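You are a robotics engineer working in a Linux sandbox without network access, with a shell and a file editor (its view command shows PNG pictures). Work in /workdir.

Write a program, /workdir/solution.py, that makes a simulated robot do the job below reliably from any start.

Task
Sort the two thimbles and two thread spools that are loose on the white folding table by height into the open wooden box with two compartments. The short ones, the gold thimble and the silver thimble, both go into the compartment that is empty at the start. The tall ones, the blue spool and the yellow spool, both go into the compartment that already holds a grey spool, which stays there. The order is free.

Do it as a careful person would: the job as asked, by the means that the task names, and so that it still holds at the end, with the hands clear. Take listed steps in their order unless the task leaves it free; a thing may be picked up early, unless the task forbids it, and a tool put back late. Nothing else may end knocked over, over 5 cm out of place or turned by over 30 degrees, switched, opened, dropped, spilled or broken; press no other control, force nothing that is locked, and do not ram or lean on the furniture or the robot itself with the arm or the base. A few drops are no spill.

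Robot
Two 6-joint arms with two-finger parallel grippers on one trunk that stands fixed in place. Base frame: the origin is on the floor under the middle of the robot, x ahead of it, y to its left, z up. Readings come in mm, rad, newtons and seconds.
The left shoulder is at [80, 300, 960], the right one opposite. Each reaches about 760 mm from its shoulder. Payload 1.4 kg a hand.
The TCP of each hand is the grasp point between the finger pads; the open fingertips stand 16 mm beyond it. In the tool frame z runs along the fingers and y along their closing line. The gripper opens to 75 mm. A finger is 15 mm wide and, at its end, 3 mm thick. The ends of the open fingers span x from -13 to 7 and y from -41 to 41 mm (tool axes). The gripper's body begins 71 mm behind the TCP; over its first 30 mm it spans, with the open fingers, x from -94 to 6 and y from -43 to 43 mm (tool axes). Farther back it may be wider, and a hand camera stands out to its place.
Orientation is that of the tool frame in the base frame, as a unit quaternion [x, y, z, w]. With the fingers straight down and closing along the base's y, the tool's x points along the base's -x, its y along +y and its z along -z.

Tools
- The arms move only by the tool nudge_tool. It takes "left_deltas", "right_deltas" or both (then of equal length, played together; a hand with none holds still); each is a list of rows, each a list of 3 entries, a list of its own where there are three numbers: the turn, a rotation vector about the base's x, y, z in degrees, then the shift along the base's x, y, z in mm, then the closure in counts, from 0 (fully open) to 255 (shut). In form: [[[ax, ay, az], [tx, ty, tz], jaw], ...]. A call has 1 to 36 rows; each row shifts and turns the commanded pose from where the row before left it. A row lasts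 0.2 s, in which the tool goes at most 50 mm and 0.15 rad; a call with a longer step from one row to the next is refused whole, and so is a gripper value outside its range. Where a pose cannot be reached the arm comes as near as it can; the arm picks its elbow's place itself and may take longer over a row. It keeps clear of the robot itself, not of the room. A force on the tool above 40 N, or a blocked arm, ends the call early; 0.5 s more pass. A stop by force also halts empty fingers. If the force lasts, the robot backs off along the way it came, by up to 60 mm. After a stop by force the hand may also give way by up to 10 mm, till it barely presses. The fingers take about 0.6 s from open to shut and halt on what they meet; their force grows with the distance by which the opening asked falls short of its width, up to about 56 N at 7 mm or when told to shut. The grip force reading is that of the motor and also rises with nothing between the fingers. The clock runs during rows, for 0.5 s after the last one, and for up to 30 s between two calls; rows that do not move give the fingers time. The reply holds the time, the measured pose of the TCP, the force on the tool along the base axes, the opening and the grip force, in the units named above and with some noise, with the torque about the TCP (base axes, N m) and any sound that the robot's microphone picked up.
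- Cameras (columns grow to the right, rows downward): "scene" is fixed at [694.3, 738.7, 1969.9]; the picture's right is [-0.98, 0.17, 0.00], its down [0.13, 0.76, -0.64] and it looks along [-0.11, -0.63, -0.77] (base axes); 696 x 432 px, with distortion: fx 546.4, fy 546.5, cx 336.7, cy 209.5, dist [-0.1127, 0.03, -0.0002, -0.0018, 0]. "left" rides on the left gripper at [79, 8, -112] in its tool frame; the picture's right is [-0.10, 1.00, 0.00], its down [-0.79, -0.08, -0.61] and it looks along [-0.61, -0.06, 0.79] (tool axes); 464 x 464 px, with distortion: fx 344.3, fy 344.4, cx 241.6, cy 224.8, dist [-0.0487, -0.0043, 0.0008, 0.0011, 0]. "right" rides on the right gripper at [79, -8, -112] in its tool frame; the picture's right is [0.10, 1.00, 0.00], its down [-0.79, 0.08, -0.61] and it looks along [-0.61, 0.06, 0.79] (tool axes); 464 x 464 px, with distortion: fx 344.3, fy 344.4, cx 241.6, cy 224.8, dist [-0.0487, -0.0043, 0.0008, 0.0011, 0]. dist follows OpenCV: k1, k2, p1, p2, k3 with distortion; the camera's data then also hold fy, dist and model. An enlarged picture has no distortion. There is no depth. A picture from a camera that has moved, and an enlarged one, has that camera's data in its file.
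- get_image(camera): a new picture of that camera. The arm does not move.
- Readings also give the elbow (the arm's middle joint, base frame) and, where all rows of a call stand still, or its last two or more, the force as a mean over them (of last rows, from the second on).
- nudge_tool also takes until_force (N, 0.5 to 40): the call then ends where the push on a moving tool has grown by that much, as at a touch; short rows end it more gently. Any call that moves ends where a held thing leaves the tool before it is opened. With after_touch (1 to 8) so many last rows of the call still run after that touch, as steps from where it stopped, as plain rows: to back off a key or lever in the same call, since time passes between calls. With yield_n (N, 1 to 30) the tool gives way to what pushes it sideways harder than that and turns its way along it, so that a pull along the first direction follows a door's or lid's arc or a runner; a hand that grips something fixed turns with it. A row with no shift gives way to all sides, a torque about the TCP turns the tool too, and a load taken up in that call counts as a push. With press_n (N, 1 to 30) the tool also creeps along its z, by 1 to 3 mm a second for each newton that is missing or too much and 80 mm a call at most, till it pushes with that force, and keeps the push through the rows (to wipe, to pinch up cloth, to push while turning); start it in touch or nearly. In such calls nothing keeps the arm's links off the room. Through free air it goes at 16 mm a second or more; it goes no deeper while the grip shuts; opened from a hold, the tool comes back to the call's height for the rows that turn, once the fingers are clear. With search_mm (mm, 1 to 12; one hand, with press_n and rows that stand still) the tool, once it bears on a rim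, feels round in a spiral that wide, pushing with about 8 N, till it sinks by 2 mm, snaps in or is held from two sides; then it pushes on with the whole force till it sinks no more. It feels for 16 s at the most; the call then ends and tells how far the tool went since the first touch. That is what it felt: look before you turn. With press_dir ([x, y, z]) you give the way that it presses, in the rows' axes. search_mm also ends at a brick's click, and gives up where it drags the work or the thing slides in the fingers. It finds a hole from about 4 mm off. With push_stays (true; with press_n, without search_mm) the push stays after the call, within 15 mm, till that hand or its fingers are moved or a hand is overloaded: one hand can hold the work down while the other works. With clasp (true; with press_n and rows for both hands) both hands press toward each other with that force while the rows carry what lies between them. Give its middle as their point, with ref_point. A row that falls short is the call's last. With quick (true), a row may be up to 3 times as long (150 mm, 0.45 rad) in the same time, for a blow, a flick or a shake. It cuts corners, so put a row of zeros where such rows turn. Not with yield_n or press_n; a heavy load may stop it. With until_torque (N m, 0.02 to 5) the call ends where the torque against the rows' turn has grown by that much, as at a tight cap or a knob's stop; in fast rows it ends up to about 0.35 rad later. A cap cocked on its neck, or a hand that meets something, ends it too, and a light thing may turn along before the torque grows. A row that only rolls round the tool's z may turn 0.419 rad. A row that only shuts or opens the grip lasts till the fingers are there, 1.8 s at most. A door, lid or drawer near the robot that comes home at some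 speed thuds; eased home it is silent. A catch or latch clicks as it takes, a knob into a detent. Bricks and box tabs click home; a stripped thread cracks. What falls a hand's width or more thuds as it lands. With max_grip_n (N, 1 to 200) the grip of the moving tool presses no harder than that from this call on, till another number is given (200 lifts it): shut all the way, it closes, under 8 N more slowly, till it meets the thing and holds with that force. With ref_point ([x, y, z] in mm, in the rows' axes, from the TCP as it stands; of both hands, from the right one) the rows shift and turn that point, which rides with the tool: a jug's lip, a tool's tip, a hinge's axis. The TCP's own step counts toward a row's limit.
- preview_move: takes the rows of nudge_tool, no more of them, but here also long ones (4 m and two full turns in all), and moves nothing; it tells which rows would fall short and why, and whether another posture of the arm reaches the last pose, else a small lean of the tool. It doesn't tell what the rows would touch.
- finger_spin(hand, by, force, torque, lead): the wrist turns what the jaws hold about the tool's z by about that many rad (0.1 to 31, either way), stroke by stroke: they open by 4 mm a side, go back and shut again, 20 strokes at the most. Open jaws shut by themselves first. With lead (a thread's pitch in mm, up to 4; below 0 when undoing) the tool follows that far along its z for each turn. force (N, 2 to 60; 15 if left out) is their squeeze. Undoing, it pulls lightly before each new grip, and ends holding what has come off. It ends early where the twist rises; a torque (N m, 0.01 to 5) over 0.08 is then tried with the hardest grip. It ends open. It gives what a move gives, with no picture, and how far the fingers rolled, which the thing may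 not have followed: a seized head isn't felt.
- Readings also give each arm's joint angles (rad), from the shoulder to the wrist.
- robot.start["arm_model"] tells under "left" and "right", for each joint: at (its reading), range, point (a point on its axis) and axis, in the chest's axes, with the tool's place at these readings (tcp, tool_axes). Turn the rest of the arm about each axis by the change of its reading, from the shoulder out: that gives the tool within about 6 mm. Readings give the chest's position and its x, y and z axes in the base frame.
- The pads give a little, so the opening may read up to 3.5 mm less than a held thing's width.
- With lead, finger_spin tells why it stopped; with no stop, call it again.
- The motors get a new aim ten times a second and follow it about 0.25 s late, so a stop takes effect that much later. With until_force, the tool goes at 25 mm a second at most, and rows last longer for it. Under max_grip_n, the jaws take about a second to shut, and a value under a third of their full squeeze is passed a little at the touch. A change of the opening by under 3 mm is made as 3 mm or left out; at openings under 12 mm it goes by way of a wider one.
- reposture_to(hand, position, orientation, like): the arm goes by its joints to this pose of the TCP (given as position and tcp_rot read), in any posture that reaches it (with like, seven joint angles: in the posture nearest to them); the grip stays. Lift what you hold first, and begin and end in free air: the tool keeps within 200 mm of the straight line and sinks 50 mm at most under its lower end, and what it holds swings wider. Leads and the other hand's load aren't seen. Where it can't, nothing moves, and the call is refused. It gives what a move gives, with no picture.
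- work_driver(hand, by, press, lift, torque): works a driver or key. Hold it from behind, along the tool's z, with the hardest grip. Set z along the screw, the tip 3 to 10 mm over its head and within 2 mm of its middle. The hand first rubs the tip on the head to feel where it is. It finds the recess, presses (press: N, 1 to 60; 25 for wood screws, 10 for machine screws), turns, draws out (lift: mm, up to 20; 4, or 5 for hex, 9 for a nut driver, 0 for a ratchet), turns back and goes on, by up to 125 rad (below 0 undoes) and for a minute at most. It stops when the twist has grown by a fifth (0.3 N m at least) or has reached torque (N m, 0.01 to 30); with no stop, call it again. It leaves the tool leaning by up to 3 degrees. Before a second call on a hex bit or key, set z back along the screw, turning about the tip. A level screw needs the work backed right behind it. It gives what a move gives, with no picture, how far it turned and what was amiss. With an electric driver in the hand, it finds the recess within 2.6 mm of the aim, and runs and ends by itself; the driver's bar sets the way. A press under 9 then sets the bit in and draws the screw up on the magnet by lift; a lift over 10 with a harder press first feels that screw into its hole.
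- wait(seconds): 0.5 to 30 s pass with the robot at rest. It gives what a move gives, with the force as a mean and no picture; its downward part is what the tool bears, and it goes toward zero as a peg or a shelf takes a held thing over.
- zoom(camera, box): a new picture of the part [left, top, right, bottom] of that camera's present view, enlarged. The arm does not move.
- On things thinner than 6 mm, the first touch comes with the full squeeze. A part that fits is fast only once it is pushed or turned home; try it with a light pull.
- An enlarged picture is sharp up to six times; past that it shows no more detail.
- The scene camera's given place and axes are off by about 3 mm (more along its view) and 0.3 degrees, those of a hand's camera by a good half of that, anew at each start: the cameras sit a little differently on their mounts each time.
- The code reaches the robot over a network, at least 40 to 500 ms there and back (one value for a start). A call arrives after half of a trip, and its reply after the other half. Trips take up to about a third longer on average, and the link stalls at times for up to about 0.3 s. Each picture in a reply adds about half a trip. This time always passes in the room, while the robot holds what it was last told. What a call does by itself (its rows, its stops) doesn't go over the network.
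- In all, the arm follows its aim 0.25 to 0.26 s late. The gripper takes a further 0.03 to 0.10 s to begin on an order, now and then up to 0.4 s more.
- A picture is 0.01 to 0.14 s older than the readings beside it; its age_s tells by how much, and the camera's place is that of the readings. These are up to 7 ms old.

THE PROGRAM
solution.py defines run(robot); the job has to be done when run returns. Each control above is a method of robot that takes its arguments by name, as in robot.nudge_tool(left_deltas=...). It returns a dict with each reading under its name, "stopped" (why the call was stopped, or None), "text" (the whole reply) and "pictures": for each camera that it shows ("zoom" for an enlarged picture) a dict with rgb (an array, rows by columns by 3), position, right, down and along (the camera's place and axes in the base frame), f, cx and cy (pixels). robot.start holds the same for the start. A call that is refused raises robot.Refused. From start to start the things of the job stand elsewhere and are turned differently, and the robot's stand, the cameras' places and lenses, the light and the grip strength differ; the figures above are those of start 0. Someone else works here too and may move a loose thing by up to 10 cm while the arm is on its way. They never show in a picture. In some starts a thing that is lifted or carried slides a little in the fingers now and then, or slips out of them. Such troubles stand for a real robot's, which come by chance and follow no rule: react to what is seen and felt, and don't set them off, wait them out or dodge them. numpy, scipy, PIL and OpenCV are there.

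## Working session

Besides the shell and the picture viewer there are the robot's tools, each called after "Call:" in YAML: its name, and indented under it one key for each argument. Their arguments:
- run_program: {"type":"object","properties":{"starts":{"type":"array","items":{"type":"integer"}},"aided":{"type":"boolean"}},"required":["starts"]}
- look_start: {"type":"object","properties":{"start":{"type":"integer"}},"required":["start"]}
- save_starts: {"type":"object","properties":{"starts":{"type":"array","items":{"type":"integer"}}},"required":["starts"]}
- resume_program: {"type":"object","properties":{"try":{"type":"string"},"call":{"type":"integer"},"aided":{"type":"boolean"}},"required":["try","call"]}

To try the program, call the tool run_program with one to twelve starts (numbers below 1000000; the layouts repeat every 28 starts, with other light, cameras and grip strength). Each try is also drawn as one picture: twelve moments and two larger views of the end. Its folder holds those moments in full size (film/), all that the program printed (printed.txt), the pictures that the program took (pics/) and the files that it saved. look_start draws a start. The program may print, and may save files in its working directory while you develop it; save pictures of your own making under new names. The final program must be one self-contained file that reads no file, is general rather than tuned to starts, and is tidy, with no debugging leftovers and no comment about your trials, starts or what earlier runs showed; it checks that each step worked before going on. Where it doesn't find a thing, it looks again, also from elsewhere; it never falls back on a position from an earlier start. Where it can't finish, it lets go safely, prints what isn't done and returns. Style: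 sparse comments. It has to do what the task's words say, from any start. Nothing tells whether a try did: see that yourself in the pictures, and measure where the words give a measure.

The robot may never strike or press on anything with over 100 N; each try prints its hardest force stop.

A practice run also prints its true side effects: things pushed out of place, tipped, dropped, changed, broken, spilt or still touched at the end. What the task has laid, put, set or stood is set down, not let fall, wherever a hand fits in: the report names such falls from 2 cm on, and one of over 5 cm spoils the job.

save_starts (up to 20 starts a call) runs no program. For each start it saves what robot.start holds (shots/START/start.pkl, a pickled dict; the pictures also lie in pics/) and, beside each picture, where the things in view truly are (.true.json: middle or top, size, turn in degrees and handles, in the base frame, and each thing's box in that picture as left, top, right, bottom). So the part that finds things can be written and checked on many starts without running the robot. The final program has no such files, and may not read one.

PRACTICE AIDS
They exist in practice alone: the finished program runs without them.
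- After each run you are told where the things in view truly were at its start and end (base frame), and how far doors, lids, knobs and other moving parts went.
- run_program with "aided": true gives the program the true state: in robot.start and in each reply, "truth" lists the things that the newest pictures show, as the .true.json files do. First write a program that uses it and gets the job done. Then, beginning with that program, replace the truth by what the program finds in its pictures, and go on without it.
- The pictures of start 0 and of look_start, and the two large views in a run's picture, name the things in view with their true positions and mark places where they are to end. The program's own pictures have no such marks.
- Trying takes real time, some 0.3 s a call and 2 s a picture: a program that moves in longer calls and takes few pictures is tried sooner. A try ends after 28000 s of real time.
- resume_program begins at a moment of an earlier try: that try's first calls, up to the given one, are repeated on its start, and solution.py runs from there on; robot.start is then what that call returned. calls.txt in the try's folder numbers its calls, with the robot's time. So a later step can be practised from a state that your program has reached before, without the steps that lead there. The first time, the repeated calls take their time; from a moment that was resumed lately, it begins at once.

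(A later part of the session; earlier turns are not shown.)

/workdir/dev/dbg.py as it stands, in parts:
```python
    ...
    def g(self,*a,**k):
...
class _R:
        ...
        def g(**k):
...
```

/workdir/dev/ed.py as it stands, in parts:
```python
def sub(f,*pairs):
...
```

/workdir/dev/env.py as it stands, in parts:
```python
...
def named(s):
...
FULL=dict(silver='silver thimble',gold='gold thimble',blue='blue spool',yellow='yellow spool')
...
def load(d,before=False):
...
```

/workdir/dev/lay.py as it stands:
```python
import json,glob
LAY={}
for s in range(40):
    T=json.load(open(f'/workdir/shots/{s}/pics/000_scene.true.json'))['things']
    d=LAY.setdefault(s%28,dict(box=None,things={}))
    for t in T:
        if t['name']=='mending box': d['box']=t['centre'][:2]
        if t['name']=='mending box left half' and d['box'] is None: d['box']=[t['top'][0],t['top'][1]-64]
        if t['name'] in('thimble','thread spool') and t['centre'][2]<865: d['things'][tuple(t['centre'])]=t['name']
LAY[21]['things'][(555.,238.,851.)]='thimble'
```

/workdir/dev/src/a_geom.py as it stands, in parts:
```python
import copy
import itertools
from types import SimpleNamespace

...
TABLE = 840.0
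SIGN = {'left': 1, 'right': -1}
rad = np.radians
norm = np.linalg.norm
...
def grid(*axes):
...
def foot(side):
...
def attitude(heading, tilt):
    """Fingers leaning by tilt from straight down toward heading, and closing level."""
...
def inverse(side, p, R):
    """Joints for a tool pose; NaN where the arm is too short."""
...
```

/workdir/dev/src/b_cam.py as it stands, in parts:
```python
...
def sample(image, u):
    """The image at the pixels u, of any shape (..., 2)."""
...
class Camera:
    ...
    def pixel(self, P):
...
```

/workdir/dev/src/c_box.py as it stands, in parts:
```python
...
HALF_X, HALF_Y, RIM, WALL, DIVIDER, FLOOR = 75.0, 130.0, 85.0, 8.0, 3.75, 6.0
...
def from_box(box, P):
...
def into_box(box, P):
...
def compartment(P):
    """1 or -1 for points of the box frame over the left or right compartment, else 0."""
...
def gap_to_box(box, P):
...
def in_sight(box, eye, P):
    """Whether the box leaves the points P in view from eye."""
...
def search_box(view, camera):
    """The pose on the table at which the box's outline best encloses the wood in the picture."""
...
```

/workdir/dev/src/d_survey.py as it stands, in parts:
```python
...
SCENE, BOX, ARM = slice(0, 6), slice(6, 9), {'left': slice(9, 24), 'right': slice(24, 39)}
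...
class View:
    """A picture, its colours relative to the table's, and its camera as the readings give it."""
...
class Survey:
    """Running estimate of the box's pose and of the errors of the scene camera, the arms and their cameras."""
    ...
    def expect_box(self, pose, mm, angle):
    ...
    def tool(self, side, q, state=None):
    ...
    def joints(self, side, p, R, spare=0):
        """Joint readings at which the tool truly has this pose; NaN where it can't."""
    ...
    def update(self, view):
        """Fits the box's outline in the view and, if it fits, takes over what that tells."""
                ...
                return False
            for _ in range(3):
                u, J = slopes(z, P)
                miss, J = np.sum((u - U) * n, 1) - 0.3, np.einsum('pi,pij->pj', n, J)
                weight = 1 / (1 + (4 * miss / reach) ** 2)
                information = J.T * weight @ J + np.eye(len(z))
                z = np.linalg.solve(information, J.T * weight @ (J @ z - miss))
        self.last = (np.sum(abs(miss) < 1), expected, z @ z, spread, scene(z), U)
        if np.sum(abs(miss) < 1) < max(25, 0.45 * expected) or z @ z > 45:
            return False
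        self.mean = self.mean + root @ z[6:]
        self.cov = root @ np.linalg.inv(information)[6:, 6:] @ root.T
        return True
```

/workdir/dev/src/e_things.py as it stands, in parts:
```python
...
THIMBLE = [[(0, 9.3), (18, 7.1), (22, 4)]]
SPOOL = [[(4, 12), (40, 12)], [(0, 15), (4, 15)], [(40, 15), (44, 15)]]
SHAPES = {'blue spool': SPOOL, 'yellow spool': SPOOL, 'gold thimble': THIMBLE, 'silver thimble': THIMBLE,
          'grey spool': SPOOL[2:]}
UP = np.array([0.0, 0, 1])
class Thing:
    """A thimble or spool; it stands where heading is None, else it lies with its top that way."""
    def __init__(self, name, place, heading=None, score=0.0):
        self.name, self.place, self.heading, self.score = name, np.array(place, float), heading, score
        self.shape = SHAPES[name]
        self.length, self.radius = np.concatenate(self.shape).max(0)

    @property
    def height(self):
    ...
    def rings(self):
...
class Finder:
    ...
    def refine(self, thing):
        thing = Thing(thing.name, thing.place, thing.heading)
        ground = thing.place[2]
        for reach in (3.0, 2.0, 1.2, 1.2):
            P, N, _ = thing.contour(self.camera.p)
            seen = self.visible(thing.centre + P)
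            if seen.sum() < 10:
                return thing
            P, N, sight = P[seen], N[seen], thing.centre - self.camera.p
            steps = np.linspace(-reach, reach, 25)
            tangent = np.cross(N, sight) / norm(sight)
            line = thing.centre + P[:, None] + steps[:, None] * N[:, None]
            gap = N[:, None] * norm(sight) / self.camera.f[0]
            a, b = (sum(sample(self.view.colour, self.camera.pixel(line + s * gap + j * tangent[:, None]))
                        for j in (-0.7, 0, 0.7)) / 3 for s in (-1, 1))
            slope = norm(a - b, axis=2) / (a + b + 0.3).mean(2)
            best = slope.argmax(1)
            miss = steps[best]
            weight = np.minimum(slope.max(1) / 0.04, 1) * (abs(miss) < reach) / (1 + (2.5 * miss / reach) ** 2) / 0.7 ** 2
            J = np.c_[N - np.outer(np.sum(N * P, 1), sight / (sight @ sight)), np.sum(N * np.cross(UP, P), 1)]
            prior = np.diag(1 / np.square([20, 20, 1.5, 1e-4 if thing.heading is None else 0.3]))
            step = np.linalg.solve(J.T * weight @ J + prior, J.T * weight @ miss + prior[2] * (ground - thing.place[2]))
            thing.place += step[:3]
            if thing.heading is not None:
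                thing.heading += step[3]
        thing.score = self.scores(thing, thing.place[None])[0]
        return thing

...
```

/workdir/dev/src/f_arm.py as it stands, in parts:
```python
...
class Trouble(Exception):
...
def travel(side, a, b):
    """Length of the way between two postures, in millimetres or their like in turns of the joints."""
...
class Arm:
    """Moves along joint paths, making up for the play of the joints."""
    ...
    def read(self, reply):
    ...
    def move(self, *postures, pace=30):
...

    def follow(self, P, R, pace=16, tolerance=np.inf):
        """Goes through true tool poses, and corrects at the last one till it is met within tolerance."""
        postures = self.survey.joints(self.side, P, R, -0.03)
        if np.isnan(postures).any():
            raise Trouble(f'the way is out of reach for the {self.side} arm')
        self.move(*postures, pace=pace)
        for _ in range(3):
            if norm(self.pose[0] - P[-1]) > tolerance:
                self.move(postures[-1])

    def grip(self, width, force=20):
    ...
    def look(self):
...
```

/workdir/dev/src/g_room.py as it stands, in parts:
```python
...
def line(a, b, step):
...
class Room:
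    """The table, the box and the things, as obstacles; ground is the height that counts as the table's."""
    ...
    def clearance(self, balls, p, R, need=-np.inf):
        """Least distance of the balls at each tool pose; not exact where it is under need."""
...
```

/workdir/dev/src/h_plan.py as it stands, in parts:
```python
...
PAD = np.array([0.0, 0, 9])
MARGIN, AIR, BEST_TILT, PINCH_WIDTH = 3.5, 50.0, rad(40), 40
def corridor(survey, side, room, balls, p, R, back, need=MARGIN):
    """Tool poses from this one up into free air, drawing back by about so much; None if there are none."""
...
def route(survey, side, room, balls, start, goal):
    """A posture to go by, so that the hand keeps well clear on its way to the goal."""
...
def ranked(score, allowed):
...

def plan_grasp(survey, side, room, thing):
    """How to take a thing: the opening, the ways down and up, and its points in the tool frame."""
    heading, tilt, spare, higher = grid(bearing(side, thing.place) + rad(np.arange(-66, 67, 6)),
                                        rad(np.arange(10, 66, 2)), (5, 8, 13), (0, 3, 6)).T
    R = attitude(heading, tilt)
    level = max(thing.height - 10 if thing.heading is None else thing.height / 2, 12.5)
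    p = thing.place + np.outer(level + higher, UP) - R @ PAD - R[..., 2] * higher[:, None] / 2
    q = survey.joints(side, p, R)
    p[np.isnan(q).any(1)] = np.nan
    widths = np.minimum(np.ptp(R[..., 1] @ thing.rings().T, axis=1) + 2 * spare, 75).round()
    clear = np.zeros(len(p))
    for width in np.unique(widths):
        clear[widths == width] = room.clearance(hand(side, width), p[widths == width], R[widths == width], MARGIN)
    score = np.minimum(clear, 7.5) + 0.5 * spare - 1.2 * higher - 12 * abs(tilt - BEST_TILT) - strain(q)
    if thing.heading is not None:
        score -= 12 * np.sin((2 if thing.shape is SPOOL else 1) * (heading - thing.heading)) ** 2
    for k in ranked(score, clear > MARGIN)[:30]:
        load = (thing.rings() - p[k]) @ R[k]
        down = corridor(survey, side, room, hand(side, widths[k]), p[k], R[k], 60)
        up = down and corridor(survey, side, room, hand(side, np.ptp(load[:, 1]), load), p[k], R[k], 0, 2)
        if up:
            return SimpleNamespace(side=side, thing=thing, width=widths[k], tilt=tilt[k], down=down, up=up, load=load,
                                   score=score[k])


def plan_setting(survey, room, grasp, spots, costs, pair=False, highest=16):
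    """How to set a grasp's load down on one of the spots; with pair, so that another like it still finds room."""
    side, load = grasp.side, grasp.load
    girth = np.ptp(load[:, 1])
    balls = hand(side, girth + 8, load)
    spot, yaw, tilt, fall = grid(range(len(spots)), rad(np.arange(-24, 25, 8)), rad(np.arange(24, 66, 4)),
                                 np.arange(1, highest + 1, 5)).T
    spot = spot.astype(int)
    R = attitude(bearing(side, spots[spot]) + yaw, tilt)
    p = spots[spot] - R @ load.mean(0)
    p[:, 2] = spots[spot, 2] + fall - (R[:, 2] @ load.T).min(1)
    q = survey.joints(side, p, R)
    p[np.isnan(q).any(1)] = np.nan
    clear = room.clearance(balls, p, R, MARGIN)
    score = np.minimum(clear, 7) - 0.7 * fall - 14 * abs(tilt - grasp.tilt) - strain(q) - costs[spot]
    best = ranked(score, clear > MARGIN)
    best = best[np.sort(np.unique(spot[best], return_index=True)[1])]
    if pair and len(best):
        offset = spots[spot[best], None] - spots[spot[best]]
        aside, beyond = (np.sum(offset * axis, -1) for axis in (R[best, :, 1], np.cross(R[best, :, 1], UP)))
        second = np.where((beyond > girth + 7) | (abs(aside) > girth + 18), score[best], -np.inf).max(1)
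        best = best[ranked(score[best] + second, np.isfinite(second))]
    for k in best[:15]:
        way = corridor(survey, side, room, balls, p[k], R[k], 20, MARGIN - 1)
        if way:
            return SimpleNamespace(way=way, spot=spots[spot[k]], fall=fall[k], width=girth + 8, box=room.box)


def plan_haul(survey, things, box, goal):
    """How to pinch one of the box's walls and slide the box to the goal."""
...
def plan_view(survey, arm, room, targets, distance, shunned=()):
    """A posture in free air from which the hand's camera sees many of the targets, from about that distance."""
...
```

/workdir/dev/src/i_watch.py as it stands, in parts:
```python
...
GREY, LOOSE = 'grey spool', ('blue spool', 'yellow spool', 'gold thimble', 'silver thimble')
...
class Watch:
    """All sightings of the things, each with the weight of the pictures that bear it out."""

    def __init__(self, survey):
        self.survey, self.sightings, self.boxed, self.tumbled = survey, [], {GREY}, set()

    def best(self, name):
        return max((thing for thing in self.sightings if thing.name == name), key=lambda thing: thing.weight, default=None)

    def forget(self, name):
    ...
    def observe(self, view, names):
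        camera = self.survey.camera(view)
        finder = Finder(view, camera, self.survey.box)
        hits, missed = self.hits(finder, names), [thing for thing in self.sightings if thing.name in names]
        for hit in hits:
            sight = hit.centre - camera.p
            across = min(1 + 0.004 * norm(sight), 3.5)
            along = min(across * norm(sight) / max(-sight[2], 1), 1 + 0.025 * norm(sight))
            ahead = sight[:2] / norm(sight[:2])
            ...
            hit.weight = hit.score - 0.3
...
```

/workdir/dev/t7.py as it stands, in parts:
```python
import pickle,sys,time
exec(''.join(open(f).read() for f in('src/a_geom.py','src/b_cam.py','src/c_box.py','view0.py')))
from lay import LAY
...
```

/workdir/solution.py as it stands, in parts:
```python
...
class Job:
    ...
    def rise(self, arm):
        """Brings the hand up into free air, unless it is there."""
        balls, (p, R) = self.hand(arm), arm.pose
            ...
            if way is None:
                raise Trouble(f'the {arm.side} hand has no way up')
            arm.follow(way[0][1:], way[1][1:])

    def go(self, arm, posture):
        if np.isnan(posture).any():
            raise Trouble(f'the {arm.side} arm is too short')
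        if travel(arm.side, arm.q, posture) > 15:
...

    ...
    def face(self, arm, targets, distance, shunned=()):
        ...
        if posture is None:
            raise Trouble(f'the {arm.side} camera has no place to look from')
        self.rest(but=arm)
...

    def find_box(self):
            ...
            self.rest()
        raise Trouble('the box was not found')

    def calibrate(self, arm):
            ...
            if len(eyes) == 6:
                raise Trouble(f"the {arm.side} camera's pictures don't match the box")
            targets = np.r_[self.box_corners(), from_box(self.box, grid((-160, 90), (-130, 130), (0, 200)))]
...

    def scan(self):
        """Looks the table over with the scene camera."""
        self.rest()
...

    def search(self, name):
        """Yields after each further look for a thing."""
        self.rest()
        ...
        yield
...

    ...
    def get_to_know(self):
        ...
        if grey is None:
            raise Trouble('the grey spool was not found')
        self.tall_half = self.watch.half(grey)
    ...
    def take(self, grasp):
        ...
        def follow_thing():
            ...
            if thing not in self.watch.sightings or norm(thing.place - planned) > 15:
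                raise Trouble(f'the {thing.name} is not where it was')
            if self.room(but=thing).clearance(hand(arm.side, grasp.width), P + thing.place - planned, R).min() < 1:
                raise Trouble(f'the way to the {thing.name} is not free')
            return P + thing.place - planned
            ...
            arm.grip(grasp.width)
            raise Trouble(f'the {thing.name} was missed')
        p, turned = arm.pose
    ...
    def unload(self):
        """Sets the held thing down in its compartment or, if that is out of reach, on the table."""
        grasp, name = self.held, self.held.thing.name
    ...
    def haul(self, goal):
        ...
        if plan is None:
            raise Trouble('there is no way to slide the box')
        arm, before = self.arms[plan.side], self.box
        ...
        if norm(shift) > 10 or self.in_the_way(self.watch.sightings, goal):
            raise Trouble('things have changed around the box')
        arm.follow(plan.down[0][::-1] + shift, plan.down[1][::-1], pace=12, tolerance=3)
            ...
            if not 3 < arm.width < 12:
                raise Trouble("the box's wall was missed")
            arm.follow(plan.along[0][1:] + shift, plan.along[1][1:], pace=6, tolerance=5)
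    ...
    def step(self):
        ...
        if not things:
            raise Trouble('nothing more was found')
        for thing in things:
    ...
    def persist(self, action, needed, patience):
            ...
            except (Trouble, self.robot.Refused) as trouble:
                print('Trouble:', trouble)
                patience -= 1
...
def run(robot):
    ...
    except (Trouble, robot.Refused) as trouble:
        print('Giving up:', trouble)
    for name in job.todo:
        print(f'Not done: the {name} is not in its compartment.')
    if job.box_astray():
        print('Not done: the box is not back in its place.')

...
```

```bash
cd /workdir/dev; cp -r src src_v13; cat ed.py; cat > src/j_job.py <<'E'


# ---------------------------------------------------------------- the job

FRONT = 520.0
THIMBLE_REACH, SPOOL_REACH = 575.0, 590.0


def lane(thing):
    """Where a hand comes from to take the thing."""
    base = min(map(foot, SIGN), key=lambda base: norm(base - thing.place))
    return thing.place + np.outer(np.linspace(0, 0.25, 8), (base - thing.place) * (1, 1, 0))


class Job:
    def __init__(self, robot):
        self.robot, self.survey = robot, Survey(robot.start)
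        self.arms = {side: Arm(robot, self.survey, side) for side in SIGN}
        self.watch = Watch(self.survey)
        self.stowed, self.searches, self.tries = {}, dict.fromkeys(SHAPES, 0), dict.fromkeys(SHAPES, 0)
        self.held = self.home = self.goal = self.lost_at = self.table = self.tall_half = None
        self.front, self.fall, self.hauls = FRONT, 11, 0

    @property
    def box(self):
        return self.survey.box

    @property
    def todo(self):
        return [name for name in LOOSE if name not in self.stowed]

    def half(self, name):
        return self.tall_half if SHAPES[name] is SPOOL else -self.tall_half

    def riding(self, thing, box):
        """The thing where it would be if the box had this pose."""
        if self.watch.half(thing):
            thing = copy.copy(thing)
            thing.place = from_box(box, into_box(self.box, thing.place))
        return thing

    def things(self, box, but=None):
        stowed = [Thing(name, from_box(box, place)) for name, place in self.stowed.items()]
        return stowed + [self.riding(thing, box) for thing in self.watch.sightings if thing.name != but]

    def room(self, box, but=None):
        return Room(box, self.things(box, but))

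    # ------------------------------------------------------------ getting about

    def hand(self, arm):
        return hand(arm.side, arm.width, self.held.load if self.held and self.held.side == arm.side else ())

    def rise(self, arm):
        """Brings the hand up into free air, unless it is there."""
        balls, (p, R) = self.hand(arm), arm.pose
        if Room(self.box, [], AIR).clearance(balls, p[None], R[None]) < 6:
            rooms = (self.room(self.box), 2), (Room(self.box, []), 1), (Room(self.box, []), -20)
            ways = (corridor(self.survey, arm.side, room, balls, p, R, 20, need) for room, need in rooms)
            way = next(filter(None, ways), None)
            if way is None:
                raise Trouble(f'the {arm.side} hand has no way up')
            arm.follow(way[0][1:], way[1][1:])

    def go(self, arm, posture):
        if np.isnan(posture).any():
            raise Trouble(f'the {arm.side} arm is too short')
        if travel(arm.side, arm.q, posture) > 15:
            self.rise(arm)
            room = Room(self.box, [], AIR)
            arm.move(route(self.survey, arm.side, room, self.hand(arm)[::2], arm.q, posture), posture)

    def rest(self, but=None):
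        for arm in self.arms.values():
            if arm is not but:
                self.go(arm, inverse(arm.side, np.array([250, 330 * SIGN[arm.side], 945]), attitude(0, 0)))

    def approach(self, arm, way):
        self.rest(but=arm)
        self.go(arm, self.survey.joints(arm.side, way[0][-1], way[1][-1], -0.03))

    # ------------------------------------------------------------ looking

    def scene(self, points=None):
        if points is None:
            return View(self.robot.get_image(camera='scene')['pictures']['scene'], self.box)
        picture = self.robot.start['pictures']['scene']
        u, size = Camera(picture).pixel(points), np.array(picture['rgb'].shape[1::-1]) - 1
        half = size * np.clip(((np.ptp(u, axis=0) + 16) / size).max(), 1 / 6, 1) / 2
        middle = np.clip((u.min(0) + u.max(0)) / 2, half, size - half)
        window = np.r_[middle - half, middle + half].astype(int).tolist()
        return View(self.robot.zoom(camera='scene', box=window)['pictures']['zoom'], self.box)

    def box_corners(self):
        return from_box(self.box, grid((-HALF_X, HALF_X), (-HALF_Y, HALF_Y), (0, RIM)))

    def study(self, view):
        """Takes in what the view shows, and tells whether the box was where expected."""
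        fits = self.survey.update(view)
        held = self.held and self.held.thing.name
        self.watch.observe(view, [name for name in SHAPES if name not in self.stowed and name != held])
        return fits

    def face(self, arm, targets, distance, shunned=()):
        posture = plan_view(self.survey, arm, Room(self.box, [], AIR), targets, distance, shunned)
        if posture is None:
            raise Trouble(f'the {arm.side} camera has no place to look from')
        self.rest(but=arm)
        self.go(arm, posture)

    def find_box(self):
        for arm in (None, None, *self.arms.values()):
            if arm:
                self.go(arm, inverse(arm.side, np.array([360, 240 * SIGN[arm.side], 1060]),
                                     attitude(-0.4 * SIGN[arm.side], rad(25))))
            view = arm.look() if arm else self.scene()
            score, pose = search_box(view, self.survey.camera(view))
            if score > 0.5:
                self.survey.expect_box(pose, 30 if arm else 12, 0.06)
                if self.survey.update(view):
                    return
            self.rest()
        raise Trouble('the box was not found')

    def calibrate(self, arm):
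        eyes, fits = [], 0
        while fits < 2:
            if len(eyes) == 6:
                raise Trouble(f"the {arm.side} camera's pictures don't match the box")
            targets = np.r_[self.box_corners(), from_box(self.box, grid((-160, 90), (-130, 130), (0, 200)))]
            self.face(arm, targets, 400 - 40 * fits, eyes)
            view = arm.look()
            eyes.append(view.camera.p)
            if self.survey.update(view):
                fits += 1
                self.watch.observe(view, LOOSE)

    def scan(self):
        """Looks the table over with the scene camera."""
        self.rest()
        for y in (-200, 70, 340):
            self.study(self.scene(grid((460, 830), (y - 155, y + 155), [TABLE + 15])))

    def search(self, name):
        """Yields after each further look for a thing."""
        self.rest()
        yield self.study(self.scene(self.box_corners()))
        areas = [from_box(self.box, grid((-45, 0, 45), half * np.array([25, 65, 105]), [20])) for half in (1, -1)]
        if name != GREY:
            yield self.scan()
            for x, y in grid((560, 720), (-260, -60, 140, 340)):
                patch = grid((x - 70, x, x + 70), (y - 90, y, y + 90), [TABLE + 10])
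                areas.append(patch[gap_to_box(self.box, patch) > 10])
        areas, eyes = [area for area in areas if len(area) > 2], []
        if self.lost_at is not None:
            areas.sort(key=lambda area: norm(area.mean(0) - self.lost_at))
        for area in 2 * areas:
            arm = self.arms['left' if area[:, 1].mean() > self.box[1] - 20 else 'right']
            self.face(arm, area, 270, eyes)
            view = arm.look()
            eyes.append(view.camera.p)
            yield self.study(view)

    def find(self, name):
        if not self.watch.best(name) and self.searches[name] < 2:
            for _ in self.search(name):
                if self.watch.best(name):
                    break
                self.watch.tumbled |= {name} - {GREY}
            else:
                self.searches[name] += 1
        return self.watch.best(name)

    def litter(self, P):
        """1 at the points where the scene picture shows something other than bare table, else 0."""
        camera = self.survey.camera(self.table)
        colour = np.log(sample(self.table.colour, camera.pixel(P)) + 0.04)
        seen = in_sight(self.box, camera.p, P) & (gap_to_box(self.box, P) > 10)
        return seen * ((np.ptp(colour, axis=-1) > 0.09) | (colour.mean(-1) < -0.6))

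    def get_to_know(self):
        self.find_box()
        for arm in self.arms.values():
            self.calibrate(arm)
        self.scan()
        self.table = self.scene()
        grey = self.find(GREY)
        if grey is None:
            raise Trouble('the grey spool was not found')
        self.tall_half = self.watch.half(grey)
        self.stow(grey)

    def stow(self, thing):
        self.stowed[thing.name] = into_box(self.box, thing.place)
        self.watch.forget(thing.name)

    # ------------------------------------------------------------ taking and setting down

    def grasps(self, thing, box):
        room, thing = self.room(box, thing.name), self.riding(thing, box)
        found = (plan_grasp(self.survey, side, room, thing, self.tries[thing.name] // 2) for side in SIGN)
        return sorted(filter(None, found), key=lambda grasp: norm(thing.place - foot(grasp.side)))

    def stowing(self, grasp, box, highest):
        name = grasp.thing.name
        spots = from_box(box, grid(np.arange(-54, 37, 6), self.half(name) * np.arange(18, 109, 6), [FLOOR]))
        costs = np.maximum(46 - norm(spots - from_box(box, self.stowed[GREY]), axis=1), 0) / 2
        pair = sum(SHAPES[other] is SHAPES[name] for other in self.todo) > 1
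        return plan_setting(self.survey, self.room(box, name), grasp, spots, costs, pair, highest)

    def gap_to_haul(self, P, goal):
        return np.min([gap_to_box(stage, P) for stage in np.linspace(self.box, goal, 8)], 0)

    def parking(self, grasp):
        """A place on the table that is out of the way and easy to take a thing from."""
        spots = grid(np.arange(self.front + 30, 720, 15), np.arange(-400, 450, 15), [TABLE])
        gap = self.gap_to_haul(spots, self.box if self.goal is None else self.goal)
        reach = norm((spots - foot(grasp.side))[:, :2], axis=1)
        lanes = np.concatenate([lane(thing) for thing in self.watch.sightings] + [[foot(grasp.side)]])
        apart = norm(spots[:, None] - lanes, axis=2).min(1)
        costs = 8 * self.litter(spots[:, None] + grid((-22, 0, 22), (-22, 0, 22), [0])).mean(1)
        costs += norm(spots - grasp.thing.place, axis=1) / 60 + np.maximum(70 - np.minimum(gap, apart - 20), 0) / 12
        costs += np.maximum(self.front + 60 - spots[:, 0], 0) / 12
        best = ranked(-costs, (gap > 40) & (apart > 55) & (reach > 400) & (reach < 640))[:60]
        return plan_setting(self.survey, self.room(self.box), grasp, spots[best], costs[best], False, 1)

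    def holds(self, grasp):
        girth = np.ptp(grasp.load[:, 1])
        return 0.45 * girth < self.arms[grasp.side].width < girth + 4

    def aim(self, grasp, planned):
        """Looks at the thing, and gives the shift of the grasp that meets it or, at full stretch, nearly."""
        thing, (P, R) = grasp.thing, grasp.down
        self.lost_at = thing.place
        self.study(self.arms[grasp.side].look())
        if thing not in self.watch.sightings or norm(thing.place - planned) > 15:
            raise Trouble(f'the {thing.name} is not where it was')
        room, balls = self.room(self.box, thing.name), hand(grasp.side, grasp.width)
        for short in (0, 2, 4, 6):
            shift = thing.place - planned - short * np.cross(R[0, :, 1], UP)
            reached = np.isfinite(self.survey.joints(grasp.side, P + shift, R, -0.03)).all()
            if reached and room.clearance(balls, P + shift, R).min() > 1:
                return shift
        raise Trouble(f'the way to the {thing.name} is not free')

    def take(self, grasp):
        arm, thing, (P, R) = self.arms[grasp.side], grasp.thing, grasp.down
        planned = thing.place.copy()
        self.tries[thing.name] += 1
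        self.approach(arm, grasp.down)
        arm.grip(grasp.width)
        arm.follow(P[:3:-1] + self.aim(grasp, planned), R[:3:-1], tolerance=4)
        shift = self.aim(grasp, planned)
        arm.follow(P[4::-1] + shift, R[4::-1], pace=10, tolerance=2.2)
        arm.grip(0)
        self.watch.forget(thing.name)
        if not self.holds(grasp):
            self.watch.tumbled.add(thing.name)
            arm.grip(grasp.width)
            raise Trouble(f'the {thing.name} was missed')
        p, turned = arm.pose
        grasp.load = (thing.rings() - p) @ turned
        grasp.load[:, 1] -= grasp.load[:, 1].mean()
        grasp.up = grasp.up[0] + shift, grasp.up[1]
        self.held = grasp
        arm.follow(grasp.up[0][1:], grasp.up[1][1:])

    def set_down(self, setting):
        grasp, (P, R) = self.held, setting.way
        arm, thing = self.arms[grasp.side], Thing(grasp.thing.name, setting.spot)
        for stage, options in ((slice(None, 7, -1), {'tolerance': 3}), (slice(7, 1, -1), {'pace': 12, 'tolerance': 3}),
                               (slice(1, None, -1), {'pace': 8})):
            arm.follow(P[stage], R[stage], **options)
            if not self.holds(grasp):
                raise Trouble(f'the {thing.name} slipped out')
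        arm.grip(setting.width)
        if grasp.thing.heading is not None:
            thing.heading = grasp.thing.heading + Rotation.from_matrix(R[0] @ grasp.down[1][0].T).as_euler('xyz')[2]
        self.held, self.lost_at = None, setting.spot
        self.watch.sightings.append(thing)
        arm.follow(P[1:], R[1:])
        return thing

    def put_back(self):
        setting = SimpleNamespace(way=self.held.up, spot=self.held.thing.place, width=self.held.width)
        self.approach(self.arms[self.held.side], setting.way)
        self.set_down(setting)

    def unload(self):
        """Sets the held thing down in its compartment or, if that is out of reach, on the table."""
        arm, box = self.arms[self.held.side], self.box
        setting = self.stowing(self.held, box, self.fall) or self.parking(self.held)
        if setting is None:
            return self.put_back()
        self.approach(arm, setting.way)
        if not self.holds(self.held):
            raise Trouble(f'the {self.held.thing.name} slipped out')
        if setting.spot[2] == TABLE:
            return self.set_down(setting)
        self.watch.boxed.add(self.held.thing.name)
        if not self.study(arm.look()) and not self.survey.update(self.scene(self.box_corners())):
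            self.rest()
            self.find_box()
            self.approach(arm, setting.way)
        shift = from_box(self.box, into_box(box, setting.spot)) - setting.spot
        if norm(shift) > 8:
            raise Trouble('the box is not where it was')
        setting.way, setting.spot = (setting.way[0] + shift, setting.way[1]), setting.spot + shift
        thing = self.set_down(setting)
        arm.grip(60)
        self.face(arm, thing.rings()[::3], 220)
        self.study(arm.look())

    # ------------------------------------------------------------ drawing the box near and putting it back

    def in_the_way(self, things, goal):
        return [thing for thing in things if not self.watch.half(thing) and
                self.gap_to_haul(thing.place, goal) < min(thing.spread + 14, gap_to_box(self.box, thing.place) - 1)]

    def choose_goal(self, grasps):
        """The pose of the box that serves the most things, for the least shifting and clearing."""
        at_hand = [thing for thing in grasps if grasps[thing]]
        step = 10 if at_hand else 30
        goals = self.box + grid(np.arange(-240, 31, step), np.arange(-150, 91, step), [0])
        goals = goals[(goals[:, 0] - HALF_X > self.front - 10) & (norm(goals - self.box, axis=1) > 15)]
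        costs, served = norm(goals - self.box, axis=1), np.zeros(len(goals))
        for k, goal in enumerate(goals):
            costs[k] += sum(70 if grasps[thing] else np.inf for thing in self.in_the_way(grasps, goal))
            costs[k] += 400 * self.litter(from_box(goal, grid(np.arange(-60, 61, 30), (-140, 140), [0]))).mean()
        for thing in at_hand:
            wall = goals[:, :2] + (WALL - HALF_X, HALF_Y / 2 * self.half(thing.name))
            reach = np.min([norm(wall - foot(grasp.side)[:2], axis=1) for grasp in grasps[thing]], 0)
            served += reach < (SPOOL_REACH if thing.shape is SPOOL else THIMBLE_REACH)

        def serves(goal, thing):
            if not grasps[thing]:
                return self.grasps(thing, goal)
            return any(self.stowing(grasp, goal + (6, 0, 0), self.fall) for grasp in grasps[thing])

        best = goals[ranked(1000 * served - costs, np.isfinite(costs))]
        for enough, some in ((all, best[:30]), (any, best[:60:2])) if at_hand else ((any, best),):
            for goal in some:
                if enough(serves(goal, thing) for thing in at_hand or grasps):
                    if plan_haul(self.survey, [], self.box, goal):
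                        return goal
        return None

    def haul(self, goal):
        plan = plan_haul(self.survey, self.watch.sightings, self.box, goal)
        if plan is None:
            raise Trouble('there is no way to slide the box')
        arm, before = self.arms[plan.side], self.box
        self.approach(arm, plan.down)
        arm.grip(PINCH_WIDTH)
        self.study(arm.look())
        shift = np.r_[(self.box - before)[:2], 0]
        if norm(shift) > 10 or self.in_the_way(self.watch.sightings, goal):
            raise Trouble('things have changed around the box')
        arm.follow(plan.down[0][::-1] + shift, plan.down[1][::-1], pace=12, tolerance=3)
        before, start, bias = self.box, arm.pose[0], arm.bias
        self.watch.sightings = [thing for thing in self.watch.sightings if not self.watch.half(thing)]
        try:
            arm.grip(0, force=45)
            if not 3 < arm.width < 12:
                raise Trouble("the box's wall was missed")
            arm.follow(plan.along[0][1:] + shift, plan.along[1][1:], pace=6, tolerance=5)
        finally:
            self.survey.expect_box(before + np.r_[(arm.pose[0] - start)[:2], 0], 10, 0.1)
            arm.bias = bias
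            arm.move(arm.q)
            arm.grip(PINCH_WIDTH)
        arm.follow(plan.up[0][1:] + arm.pose[0] - plan.up[0][0], plan.up[1][1:])
        self.rest()
        self.table = self.scene()
        if not self.survey.update(self.scene(self.box_corners())):
            self.find_box()

    def draw_near(self, grasps):
        """One step toward having the box where the things can be set down in it."""
        if self.goal is None and self.hauls < 4:
            self.front = min(self.front, *(thing.place[0] - 30 for thing in grasps))
            self.goal = self.choose_goal(grasps)
        if self.goal is None:
            self.fall = 26
            self.watch.sightings = [thing for thing in self.watch.sightings if grasps.get(thing)]
            raise Trouble('the things left and the box are not both within reach')
        blocking = self.in_the_way(grasps, self.goal)
        blocking += [thing for thing in grasps if grasps[thing] and not self.grasps(thing, self.goal)]
        if not blocking and not plan_haul(self.survey, self.watch.sightings, self.box, self.goal):
            blocking = [thing for thing in grasps if thing.place[0] < self.box[0] - HALF_X]
        for thing in blocking:
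            if grasps[thing] and self.tries[thing.name] < 6:
                return self.take(grasps[thing][0])
        self.home = self.box if self.home is None else self.home
        goal, self.goal = self.goal, None
        self.haul(goal)
        self.hauls += 1

    def box_astray(self):
        error = np.zeros(3) if self.home is None else self.box - self.home
        return norm(error[:2]) > 18 or abs(error[2]) > 0.14

    # ------------------------------------------------------------ the whole

    def step(self):
        if self.held:
            return self.unload()
        things = [thing for thing in map(self.find, self.todo) if thing]
        if not things:
            raise Trouble('nothing more was found')
        for thing in things:
            if self.watch.half(thing) == self.half(thing.name):
                return self.stow(thing)
        grasps = {}
        for thing in sorted(things, key=lambda it: (self.tries[it.name] // 3, it.shape is SPOOL, it.place[0])):
            grasps[thing] = self.grasps(thing, self.box)
            for grasp in grasps[thing]:
                if self.stowing(grasp, self.box, self.fall):
                    return self.take(grasp)
        self.draw_near(grasps)

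    def recover(self):
        """Notes a thing that has slipped out, and brings the hands into free air."""
        if self.held and not self.holds(self.held):
            self.lost_at = self.arms[self.held.side].pose[0]
            self.watch.tumbled.add(self.held.thing.name)
            self.held = None
        for arm in self.arms.values():
            self.rise(arm)
            if arm.width < 20 and not self.held:
                arm.grip(60)

    def persist(self, action, needed, patience):
        for _ in range(50):
            try:
                self.recover()
                if patience <= 0 or not needed():
                    return
                action()
            except (Trouble, self.robot.Refused) as trouble:
                print('Trouble:', trouble)
                patience -= 1

    def work(self):
        self.persist(self.get_to_know, lambda: self.tall_half is None, 2)
        self.persist(self.step, lambda: self.tall_half and self.todo, 14)
        self.persist(self.put_back, lambda: self.held, 3)
        self.persist(lambda: self.haul(self.home), self.box_astray, 4)
        self.rest()


def run(robot):
    job = Job(robot)
    try:
        job.work()
    except (Trouble, robot.Refused) as trouble:
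        print('Giving up:', trouble)
    for name in job.todo:
        print(f'Not done: the {name} is not in its compartment.')
    if job.box_astray():
        print('Not done: the box is not back in its place.')
E
python - <<'E'
from ed import sub
sub('h_plan.py','''def plan_grasp(survey, side, room, thing):
    """How to take a thing: the opening, the ways down and up, and its points in the tool frame."""''','''def plan_grasp(survey, side, room, thing, variety):
    """How to take a thing: the opening, the ways down and up, and its points in the tool frame."""''',
'''    if thing.heading is not None:
        score -= 12''','''    score += variety * survey.random.standard_normal(len(score))
    if thing.heading is not None:
        score -= 12''',
'''load=load,
                                   score=score[k])''','''load=load)''',
'''spots, costs, pair=False, highest=16):''','''spots, costs, pair, highest):''',
'''    p[np.isnan(q).any(1)] = np.nan
    clear = room.clearance(balls, p, R, MARGIN)''','''    p[np.isnan(q).any(1) | (abs(tilt - grasp.tilt) > rad(23))] = np.nan
    clear = room.clearance(balls, p, R, MARGIN)''',
'''width=girth + 8, box=room.box)''','''width=girth + 8)''')
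sub('e_things.py','''        self.length, self.radius = np.concatenate(self.shape).max(0)
''','''        self.length, self.radius = np.concatenate(self.shape).max(0)
        self.cov, self.weight = 25 * np.eye(2), 0.1
''')
sub('d_survey.py','''max(25, 0.45 * expected)''','''max(25, (0.45 if spread > 4 else 0.3) * expected)''')
sub('i_watch.py','''1 + 0.025 * norm(sight))''','''1 + 0.04 * norm(sight))''')
E
```

```text
def sub(f,*pairs):
    p='/workdir/dev/src/'+f if not f.startswith('dbg') else '/workdir/dev/'+f;s=open(p).read()
    for a,b in zip(pairs[::2],pairs[1::2]):
        assert s.count(a)==1,(s.count(a),a)
        s=s.replace(a,b)
    open(p,'w').write(s)
```

```bash
cd /workdir/dev; python - <<'E'
from ed import sub
s=open('src/j_job.py').read()
a=s.index("    def search(self, name):");b=s.index("    def litter(self, P):")
s=s[:a]+'''    def inspect(self, area, distance, eyes):
        """Looks at an area with a hand's camera, from elsewhere than the eyes."""
        arm = min(self.arms.values(), key=lambda arm: norm(area.mean(0) - foot(arm.side)))
        self.face(arm, area, distance, eyes)
        view = arm.look()
        eyes.append(view.camera.p)
        self.study(view)

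    def search(self, name):
        """Looks that may show a lost thing, the likeliest first."""
        areas = [from_box(self.box, grid((-45, 0, 45), half * np.array([25, 65, 105]), [20])) for half in (1, -1)]
        for x, y in grid((560, 720), (-260, -60, 140, 340)) if name != GREY else ():
            patch = grid((x - 70, x, x + 70), (y - 90, y, y + 90), [TABLE + 10])
            areas.append(patch[gap_to_box(self.box, patch) > 10])
        areas, eyes = [area for area in areas if len(area) > 2], []
        if self.lost_at is not None:
            areas.sort(key=lambda area: norm(area.mean(0) - self.lost_at))
        near = [functools.partial(self.inspect, area, 270, eyes) for area in areas]
        far = [lambda: self.study(self.scene(self.box_corners())), self.scan]
        return far + near + near if self.tries[name] < 2 else near + far + near

    def find(self, name):
        if not self.watch.best(name) and self.searches[name] < 2:
            self.rest()
            for look in self.search(name):
                look()
                if self.watch.best(name):
                    break
                self.watch.tumbled |= {name} - {GREY}
            else:
                self.searches[name] += 1
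        return self.watch.best(name)

'''+s[b:]
open('src/j_job.py','w').write(s)
sub('a_geom.py','import copy\n','import copy\nimport functools\n')
sub('e_things.py','self.cov, self.weight = 25 * np.eye(2), 0.1','self.cov, self.weight, self.inspected = 25 * np.eye(2), 0.1, False')
sub('j_job.py','self.front, self.fall, self.hauls = FRONT, 11, 0','self.fall, self.hauls = 11, 0',
'np.arange(self.front + 30, 720, 15)','np.arange(FRONT + 25, 720, 15)',
'''        costs += np.maximum(self.front + 60 - spots[:, 0], 0) / 12''','''        costs += np.maximum(FRONT + 50 - spots[:, 0], 0) / 12''',
'HALF_X > self.front - 10','HALF_X > FRONT - 10',
'''        if self.goal is None and self.hauls < 4:
            self.front = min(self.front, *(thing.place[0] - 30 for thing in grasps))
            self.goal = self.choose_goal(grasps)
''','''        for thing in grasps:
            if not grasps[thing] and not thing.inspected:
                thing.inspected = True
                self.tries[thing.name] += 1
                return self.inspect(thing.rings()[::3], 220, [])
        if self.goal is None and self.hauls < 5:
            self.goal = self.choose_goal(grasps)
''',
'''        goal, self.goal = self.goal, None
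        self.haul(goal)
        self.hauls += 1
''','''        goal, self.goal, self.hauls = self.goal, None, self.hauls + 1
        self.haul(goal)
''')
E
cat > sim.py <<'E'
import sys
from env import *
LAY[21]['box']=[760,100];LAY[22]['box']=[780,50]
CL=pickle.load(open('cloths.pkl','rb'))
class Refused(Exception): pass
def simulate(s,seed=0,move=0.,slip=0.,verbose=False):
    rng=np.random.default_rng(seed+1000*s)
    st=pickle.load(open(f'/workdir/shots/{s}/start.pkl','rb'))
    robot=types.SimpleNamespace(start=st,Refused=Refused)
    W=types.SimpleNamespace(box=np.array([*LAY[s%28]['box'],0.]),held=None,log=[],minclear=99,moved=rng.random()>move,slipped=rng.random()>slip,t=0)
    W.things={FULL[k]:Thing(FULL[k],(*p[:2],TABLE)) for k,p in named(s).items()}
    W.things[GREY]=Thing(GREY,from_box(W.box,np.array([33,-41,FLOOR])));W.things[GREY].length=44
    home=W.box.copy();say=W.log.append
    def free_spot(t,near,lo,hi,gap):
        for _ in range(500):
            a=rng.uniform(0,6.3);p=np.r_[near[:2]+rng.uniform(lo,hi)*np.array([np.cos(a),np.sin(a)]),TABLE]
            if p[0]>490 and gap_to_box(W.box,p)>t.spread+gap and min(norm((p-foot(x))[:2]) for x in SIGN)<712 and p[0]<W.box[0]+60 and all(norm(p-o.place)>t.spread+o.spread+gap for o in W.things.values() if o is not t): return p
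    def mv(arm,*ps,pace=30):
        path=np.array([arm.q,*ps]);dense=np.concatenate([np.linspace(a,b,int(travel(arm.side,a,b)/8)+2) for a,b in zip(path,path[1:])])
        W.t+=1+travel(arm.side,path[:-1],path[1:]).sum()/pace*.26
        p0=arm.pose[0];arm.q=arm.motors=path[-1]
        if W.held==('box',arm.side):
            new=W.box+np.r_[(arm.pose[0]-p0)[:2],0]
            for t in W.things.values():
                if compartment(into_box(W.box,t.place)): t.place=from_box(new,into_box(W.box,t.place))
                elif min(gap_to_box(b,t.place) for b in np.linspace(W.box,new,9))<t.radius: say('PUSHED '+t.name)
            for n,c in CL[s%28].items():
                if gap_to_box(new,np.c_[np.concatenate([line(a,b,10) for a,b in zip(c,np.roll(c,1,0))]),].dot(np.eye(2,3))).min()<3: say('CLOTH')
            W.box=new;return
        mine=W.held[0] if W.held and W.held[1]==arm.side else None
        c=Room(W.box,[t for n,t in W.things.items() if n!=mine and n!=W.target]).clearance(hand(arm.side,max(arm.width,20))[::2],*arm.survey.tool(arm.side,dense)).min()
        if c<0.5: say('CLOSE%.0f'%c)
        if mine and not W.slipped and rng.random()<.08:
            W.slipped=True;t=W.things[mine];p=arm.pose[0];t.heading=rng.uniform(0,6.3)
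            t.place=from_box(W.box,np.clip(into_box(W.box,p),(-45,-100,FLOOR),(45,100,FLOOR))) if compartment(into_box(W.box,p)) else free_spot(t,p,0,150,0)
            if t.place is None: t.place=free_spot(t,p,0,350,0)
            say('slip %s->%s'%(mine[:4],t.place[:2].round()));W.held=None;arm.width=0
    def grip(arm,width,force=20):
        p,R=arm.pose;W.t+=1.5
        if width==0:
            arm.width=0
            if force>40: W.held=('box',arm.side);arm.width=7.9;return
            for n,t in W.things.items():
                if norm(t.centre-p-R@PAD)<20: W.held=(n,arm.side);arm.width=np.ptp(t.rings()@R[:,1])-1;W.rel=(t.place-p)@R;W.R=R
            return
        if W.held and W.held[1]==arm.side and W.held[0]!='box':
            t=W.things[W.held[0]];q=p+R@W.rel;z=TABLE+FLOOR*abs(compartment(into_box(W.box,q)))
            say('%s f%.0f l%.0f'%('in' if z>TABLE else 'park%s'%q[:2].round().astype(int),q[2]-z,np.degrees(np.arccos(min((R@W.R.T)[2,2],1)))));t.place=np.r_[q[:2],z]
            if t.heading is not None: t.heading+=Rotation.from_matrix(R@W.R.T).as_euler('xyz')[2]
        if W.held and W.held[1]==arm.side: W.held=None
        arm.width=width
    def update(S,view): S.mean[BOX]=W.box;return True
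    def observe(w,view,names):
        W.t+=1
        if W.target and not W.moved and view.side and rng.random()<.25 and not W.held and not compartment(into_box(W.box,W.things[W.target].place)):
            t=W.things[W.target];p=free_spot(t,t.place,60,100,8);W.moved=True
            if p is not None: t.place=p;say('moved %s->%s'%(t.name[:4],p[:2].round()))
        for n in names:
            t=W.things[n];o=w.best(n)
            if o and norm(o.place-t.place)<12: continue
            w.forget(n);w.sightings.append(Thing(n,t.place,t.heading))
    tv=View(st['pictures']['scene'],W.box)
    dummy=lambda side:types.SimpleNamespace(side=side,camera=types.SimpleNamespace(p=np.zeros(3)))
    Arm.move=mv;Arm.grip=grip;Arm.look=lambda a:dummy(a.side);Survey.update=update;Watch.observe=observe
    class J(Job):
        def scene(j,points=None): return tv
        def find_box(j): j.survey.mean[BOX]=W.box
        def calibrate(j,arm): pass
        def take(j,g):
            W.target=g.thing.name;say('%s:%s'%(g.side[0].upper(),g.thing.name[:4]));Job.take(j,g)
        def haul(j,goal): W.target=None;say('haul%s'%goal[:2].round().astype(int));Job.haul(j,goal)
    W.target=None
    import builtins
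    globals()['print']=lambda *a:say('['+' '.join(map(str,a))[9:]+']')
    import env;env.print=globals()['print']
    job=J(robot);t0=time.time()
    try: job.work()
    except Trouble as e: say('GIVEUP %s'%e)
    ok=all(compartment(into_box(W.box,t.place))==(1 if t.shape is THIMBLE else -1) for t in W.things.values()) and norm(W.box-home)<20
    out=[k if n==1 else '%s x%d'%(k,n) for k,n in ((k,len(list(g))) for k,g in itertools.groupby(W.log))]
    builtins.print(s,'OK' if ok else 'FAIL','cpu%.0f t%.0f'%(time.time()-t0,W.t),' '.join(out),flush=True)
if __name__=='__main__':
    for s in eval(sys.argv[1]): simulate(s,*map(eval,sys.argv[2:]))
E
export OMP_NUM_THREADS=1 OPENBLAS_NUM_THREADS=1; timeout 550 python sim.py 13,25,1 2>&1 | tail
```

```text
13 OK cpu14 t308 L:silv park[650 380] f1 l0 L:blue park[575 230] f1 l0 haul[627  50] L:silv in f2 l4 L:gold in f3 l14 L:blue in f5 l16 R:yell in f4 l10 haul[777 100]
25 OK cpu9 t275 L:gold park[680 410] f1 l0 haul[692 230] L:silv in f7 l4 L:gold in f1 l0 L:blue in f4 l10 L:yell in f6 l20 haul[802 150]
1 OK cpu13 t276 R:blue park[ 635 -220] f1 l0 haul[620  48] L:silv in f2 l4 L:gold in f3 l12 R:yell in f13 l8 R:blue in f7 l4 haul[700  48]
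```

```bash
cd /workdir/dev; export OMP_NUM_THREADS=1 OPENBLAS_NUM_THREADS=1; (timeout 560 python sim.py 'range(0,28,2)' > a.txt 2>&1 &  timeout 560 python sim.py 'range(3,28,2)' > b.txt 2>&1; wait); sort -n a.txt b.txt | cut -c1-260
```

```text
0 OK cpu13 t292 L:gold park[635 200] f1 l0 R:blue park[ 575 -175] f1 l0 haul[650  -1] L:silv in f12 l8 L:gold in f6 l0 R:blue in f15 l16 R:yell in f2 l4 haul[750 -31]
2 OK cpu13 t280 R:blue park[ 665 -205] f1 l0 haul[630 -27] L:silv in f7 l4 L:gold in f7 l4 R:yell in f2 l2 R:blue in f5 l14 haul[700   3]
3 OK cpu17 t342 L:silv park[575 200] f1 l0 R:blue park[ 650 -220] f1 l0 R:yell park[ 681 -160] f2 l2 haul[647  20] L:silv in f6 l0 L:gold in f1 l0 R:blue in f13 l8 R:yell in f6 l0 haul[767  50]
4 OK cpu17 t331 L:silv park[695 305] f1 l0 L:blue park[560 395] f1 l0 haul[644  20] L:gold in f7 l4 L:silv in f1 l0 R:yell in f12 l2 haul[614  40] L:blue in f11 l0 haul[744  50]
5 OK cpu29 t266 R:yell park[ 666 -190] f2 l2 haul[640  11] L:silv in f6 l0 L:gold in f2 l4 R:blue in f7 l4 R:yell in f6 l0 haul[700  91]
6 OK cpu12 t290 L:blue park[680 260] f1 l0 haul[647   0] L:silv in f12 l4 L:gold in f7 l4 R:yell in f4 l10 haul[607  30] L:blue in f11 l0 haul[707  50]
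7 OK cpu5 t168 L:silv in f6 l0 L:gold in f1 l0 L:blue in f5 l16 L:yell in f7 l2
8 OK cpu5 t168 L:silv in f1 l0 L:gold in f2 l8 L:blue in f4 l12 L:yell in f2 l2
9 OK cpu12 t237 L:silv in f7 l4 L:gold in f2 l4 haul[602  50] R:blue in f11 l0 R:yell in f3 l8 haul[662  50]
10 OK cpu12 t272 R:blue park[ 680 -190] f1 l0 haul[650   8] L:silv in f7 l4 L:gold in f6 l0 R:yell in f4 l12 R:blue in f6 l0 haul[700   8]
11 OK cpu5 t162 L:silv in f1 l0 L:gold in f2 l4 L:blue in f4 l12 L:yell in f2 l2
12 OK cpu11 t248 haul[640  13] L:silv in f6 l0 L:gold in f2 l4 R:blue in f7 l4 R:yell in f4 l10 haul[700  13]
13 OK cpu16 t308 L:silv park[650 380] f1 l0 L:blue park[575 230] f1 l0 haul[627  50] L:silv in f2 l4 L:gold in f3 l14 L:blue in f5 l16 R:yell in f4 l10 haul[777 100]
14 OK cpu8 t223 R:blue in f11 l20 R:yell in f8 l8 haul[650  -2] L:silv in f12 l8 L:gold in f6 l0 haul[700 -32]
15 OK cpu28 t265 R:blue park[ 695 -235] f1 l0 haul[640  15] L:silv in f6 l0 L:gold in f1 l0 R:yell in f13 l6 R:blue in f3 l6 haul[700 105]
16 OK cpu4 t173 L:silv in f2 l6 L:gold in f2 l4 L:blue in f10 l16 R:yell in f2 l4
17 OK cpu19 t348 L:silv park[560 425] f1 l0 L:blue park[620 395] f1 l0 R:yell park[ 665 -115] f1 l0 haul[600  90] L:silv in f2 l4 L:gold in f3 l12 L:blue in f1 l0 R:yell in f6 l0 haul[750 150]
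18 OK cpu12 t290 R:blue park[ 575 -175] f1 l0 haul[649  10] L:silv in f7 l4 L:gold in f1 l0 R:blue in f4 l12 R:yell in f9 l10 haul[779   0]
19 OK cpu4 t182 L:silv in f7 l4 L:gold in f7 l4 R:blue in f4 l12 R:yell in f6 l0
20 OK cpu4 t174 L:silv in f12 l8 L:gold in f11 l0 L:blue in f16 l20 L:yell in f13 l8
21 OK cpu8 t229 haul[670 140] L:silv in f1 l0 L:gold in f2 l8 L:blue in f4 l12 L:yell in f5 l16 haul[760 100]
22 OK cpu11 t270 L:gold park[575 305] f1 l0 haul[670 140] L:silv in f1 l0 L:gold in f2 l4 L:blue in f4 l12 L:yell in f6 l18 haul[780  50]
23 OK cpu11 t239 haul[650  15] L:silv in f7 l4 L:gold in f1 l0 R:blue in f8 l8 R:yell in f6 l0 haul[700  45]
24 OK cpu12 t275 R:blue park[ 680 -250] f1 l0 haul[640   0] L:silv in f7 l4 L:gold in f2 l4 R:yell in f4 l12 R:blue in f7 l4 haul[690   0]
25 OK cpu10 t275 L:gold park[680 410] f1 l0 haul[692 230] L:silv in f7 l4 L:gold in f1 l0 L:blue in f4 l10 L:yell in f6 l20 haul[802 150]
26 OK cpu5 t171 L:silv in f1 l0 L:gold in f1 l0 L:blue in f5 l16 R:yell in f2 l4
27 OK cpu5 t167 L:silv in f6 l0 L:gold in f2 l4 L:blue in f4 l12 L:yell in f4 l12
```

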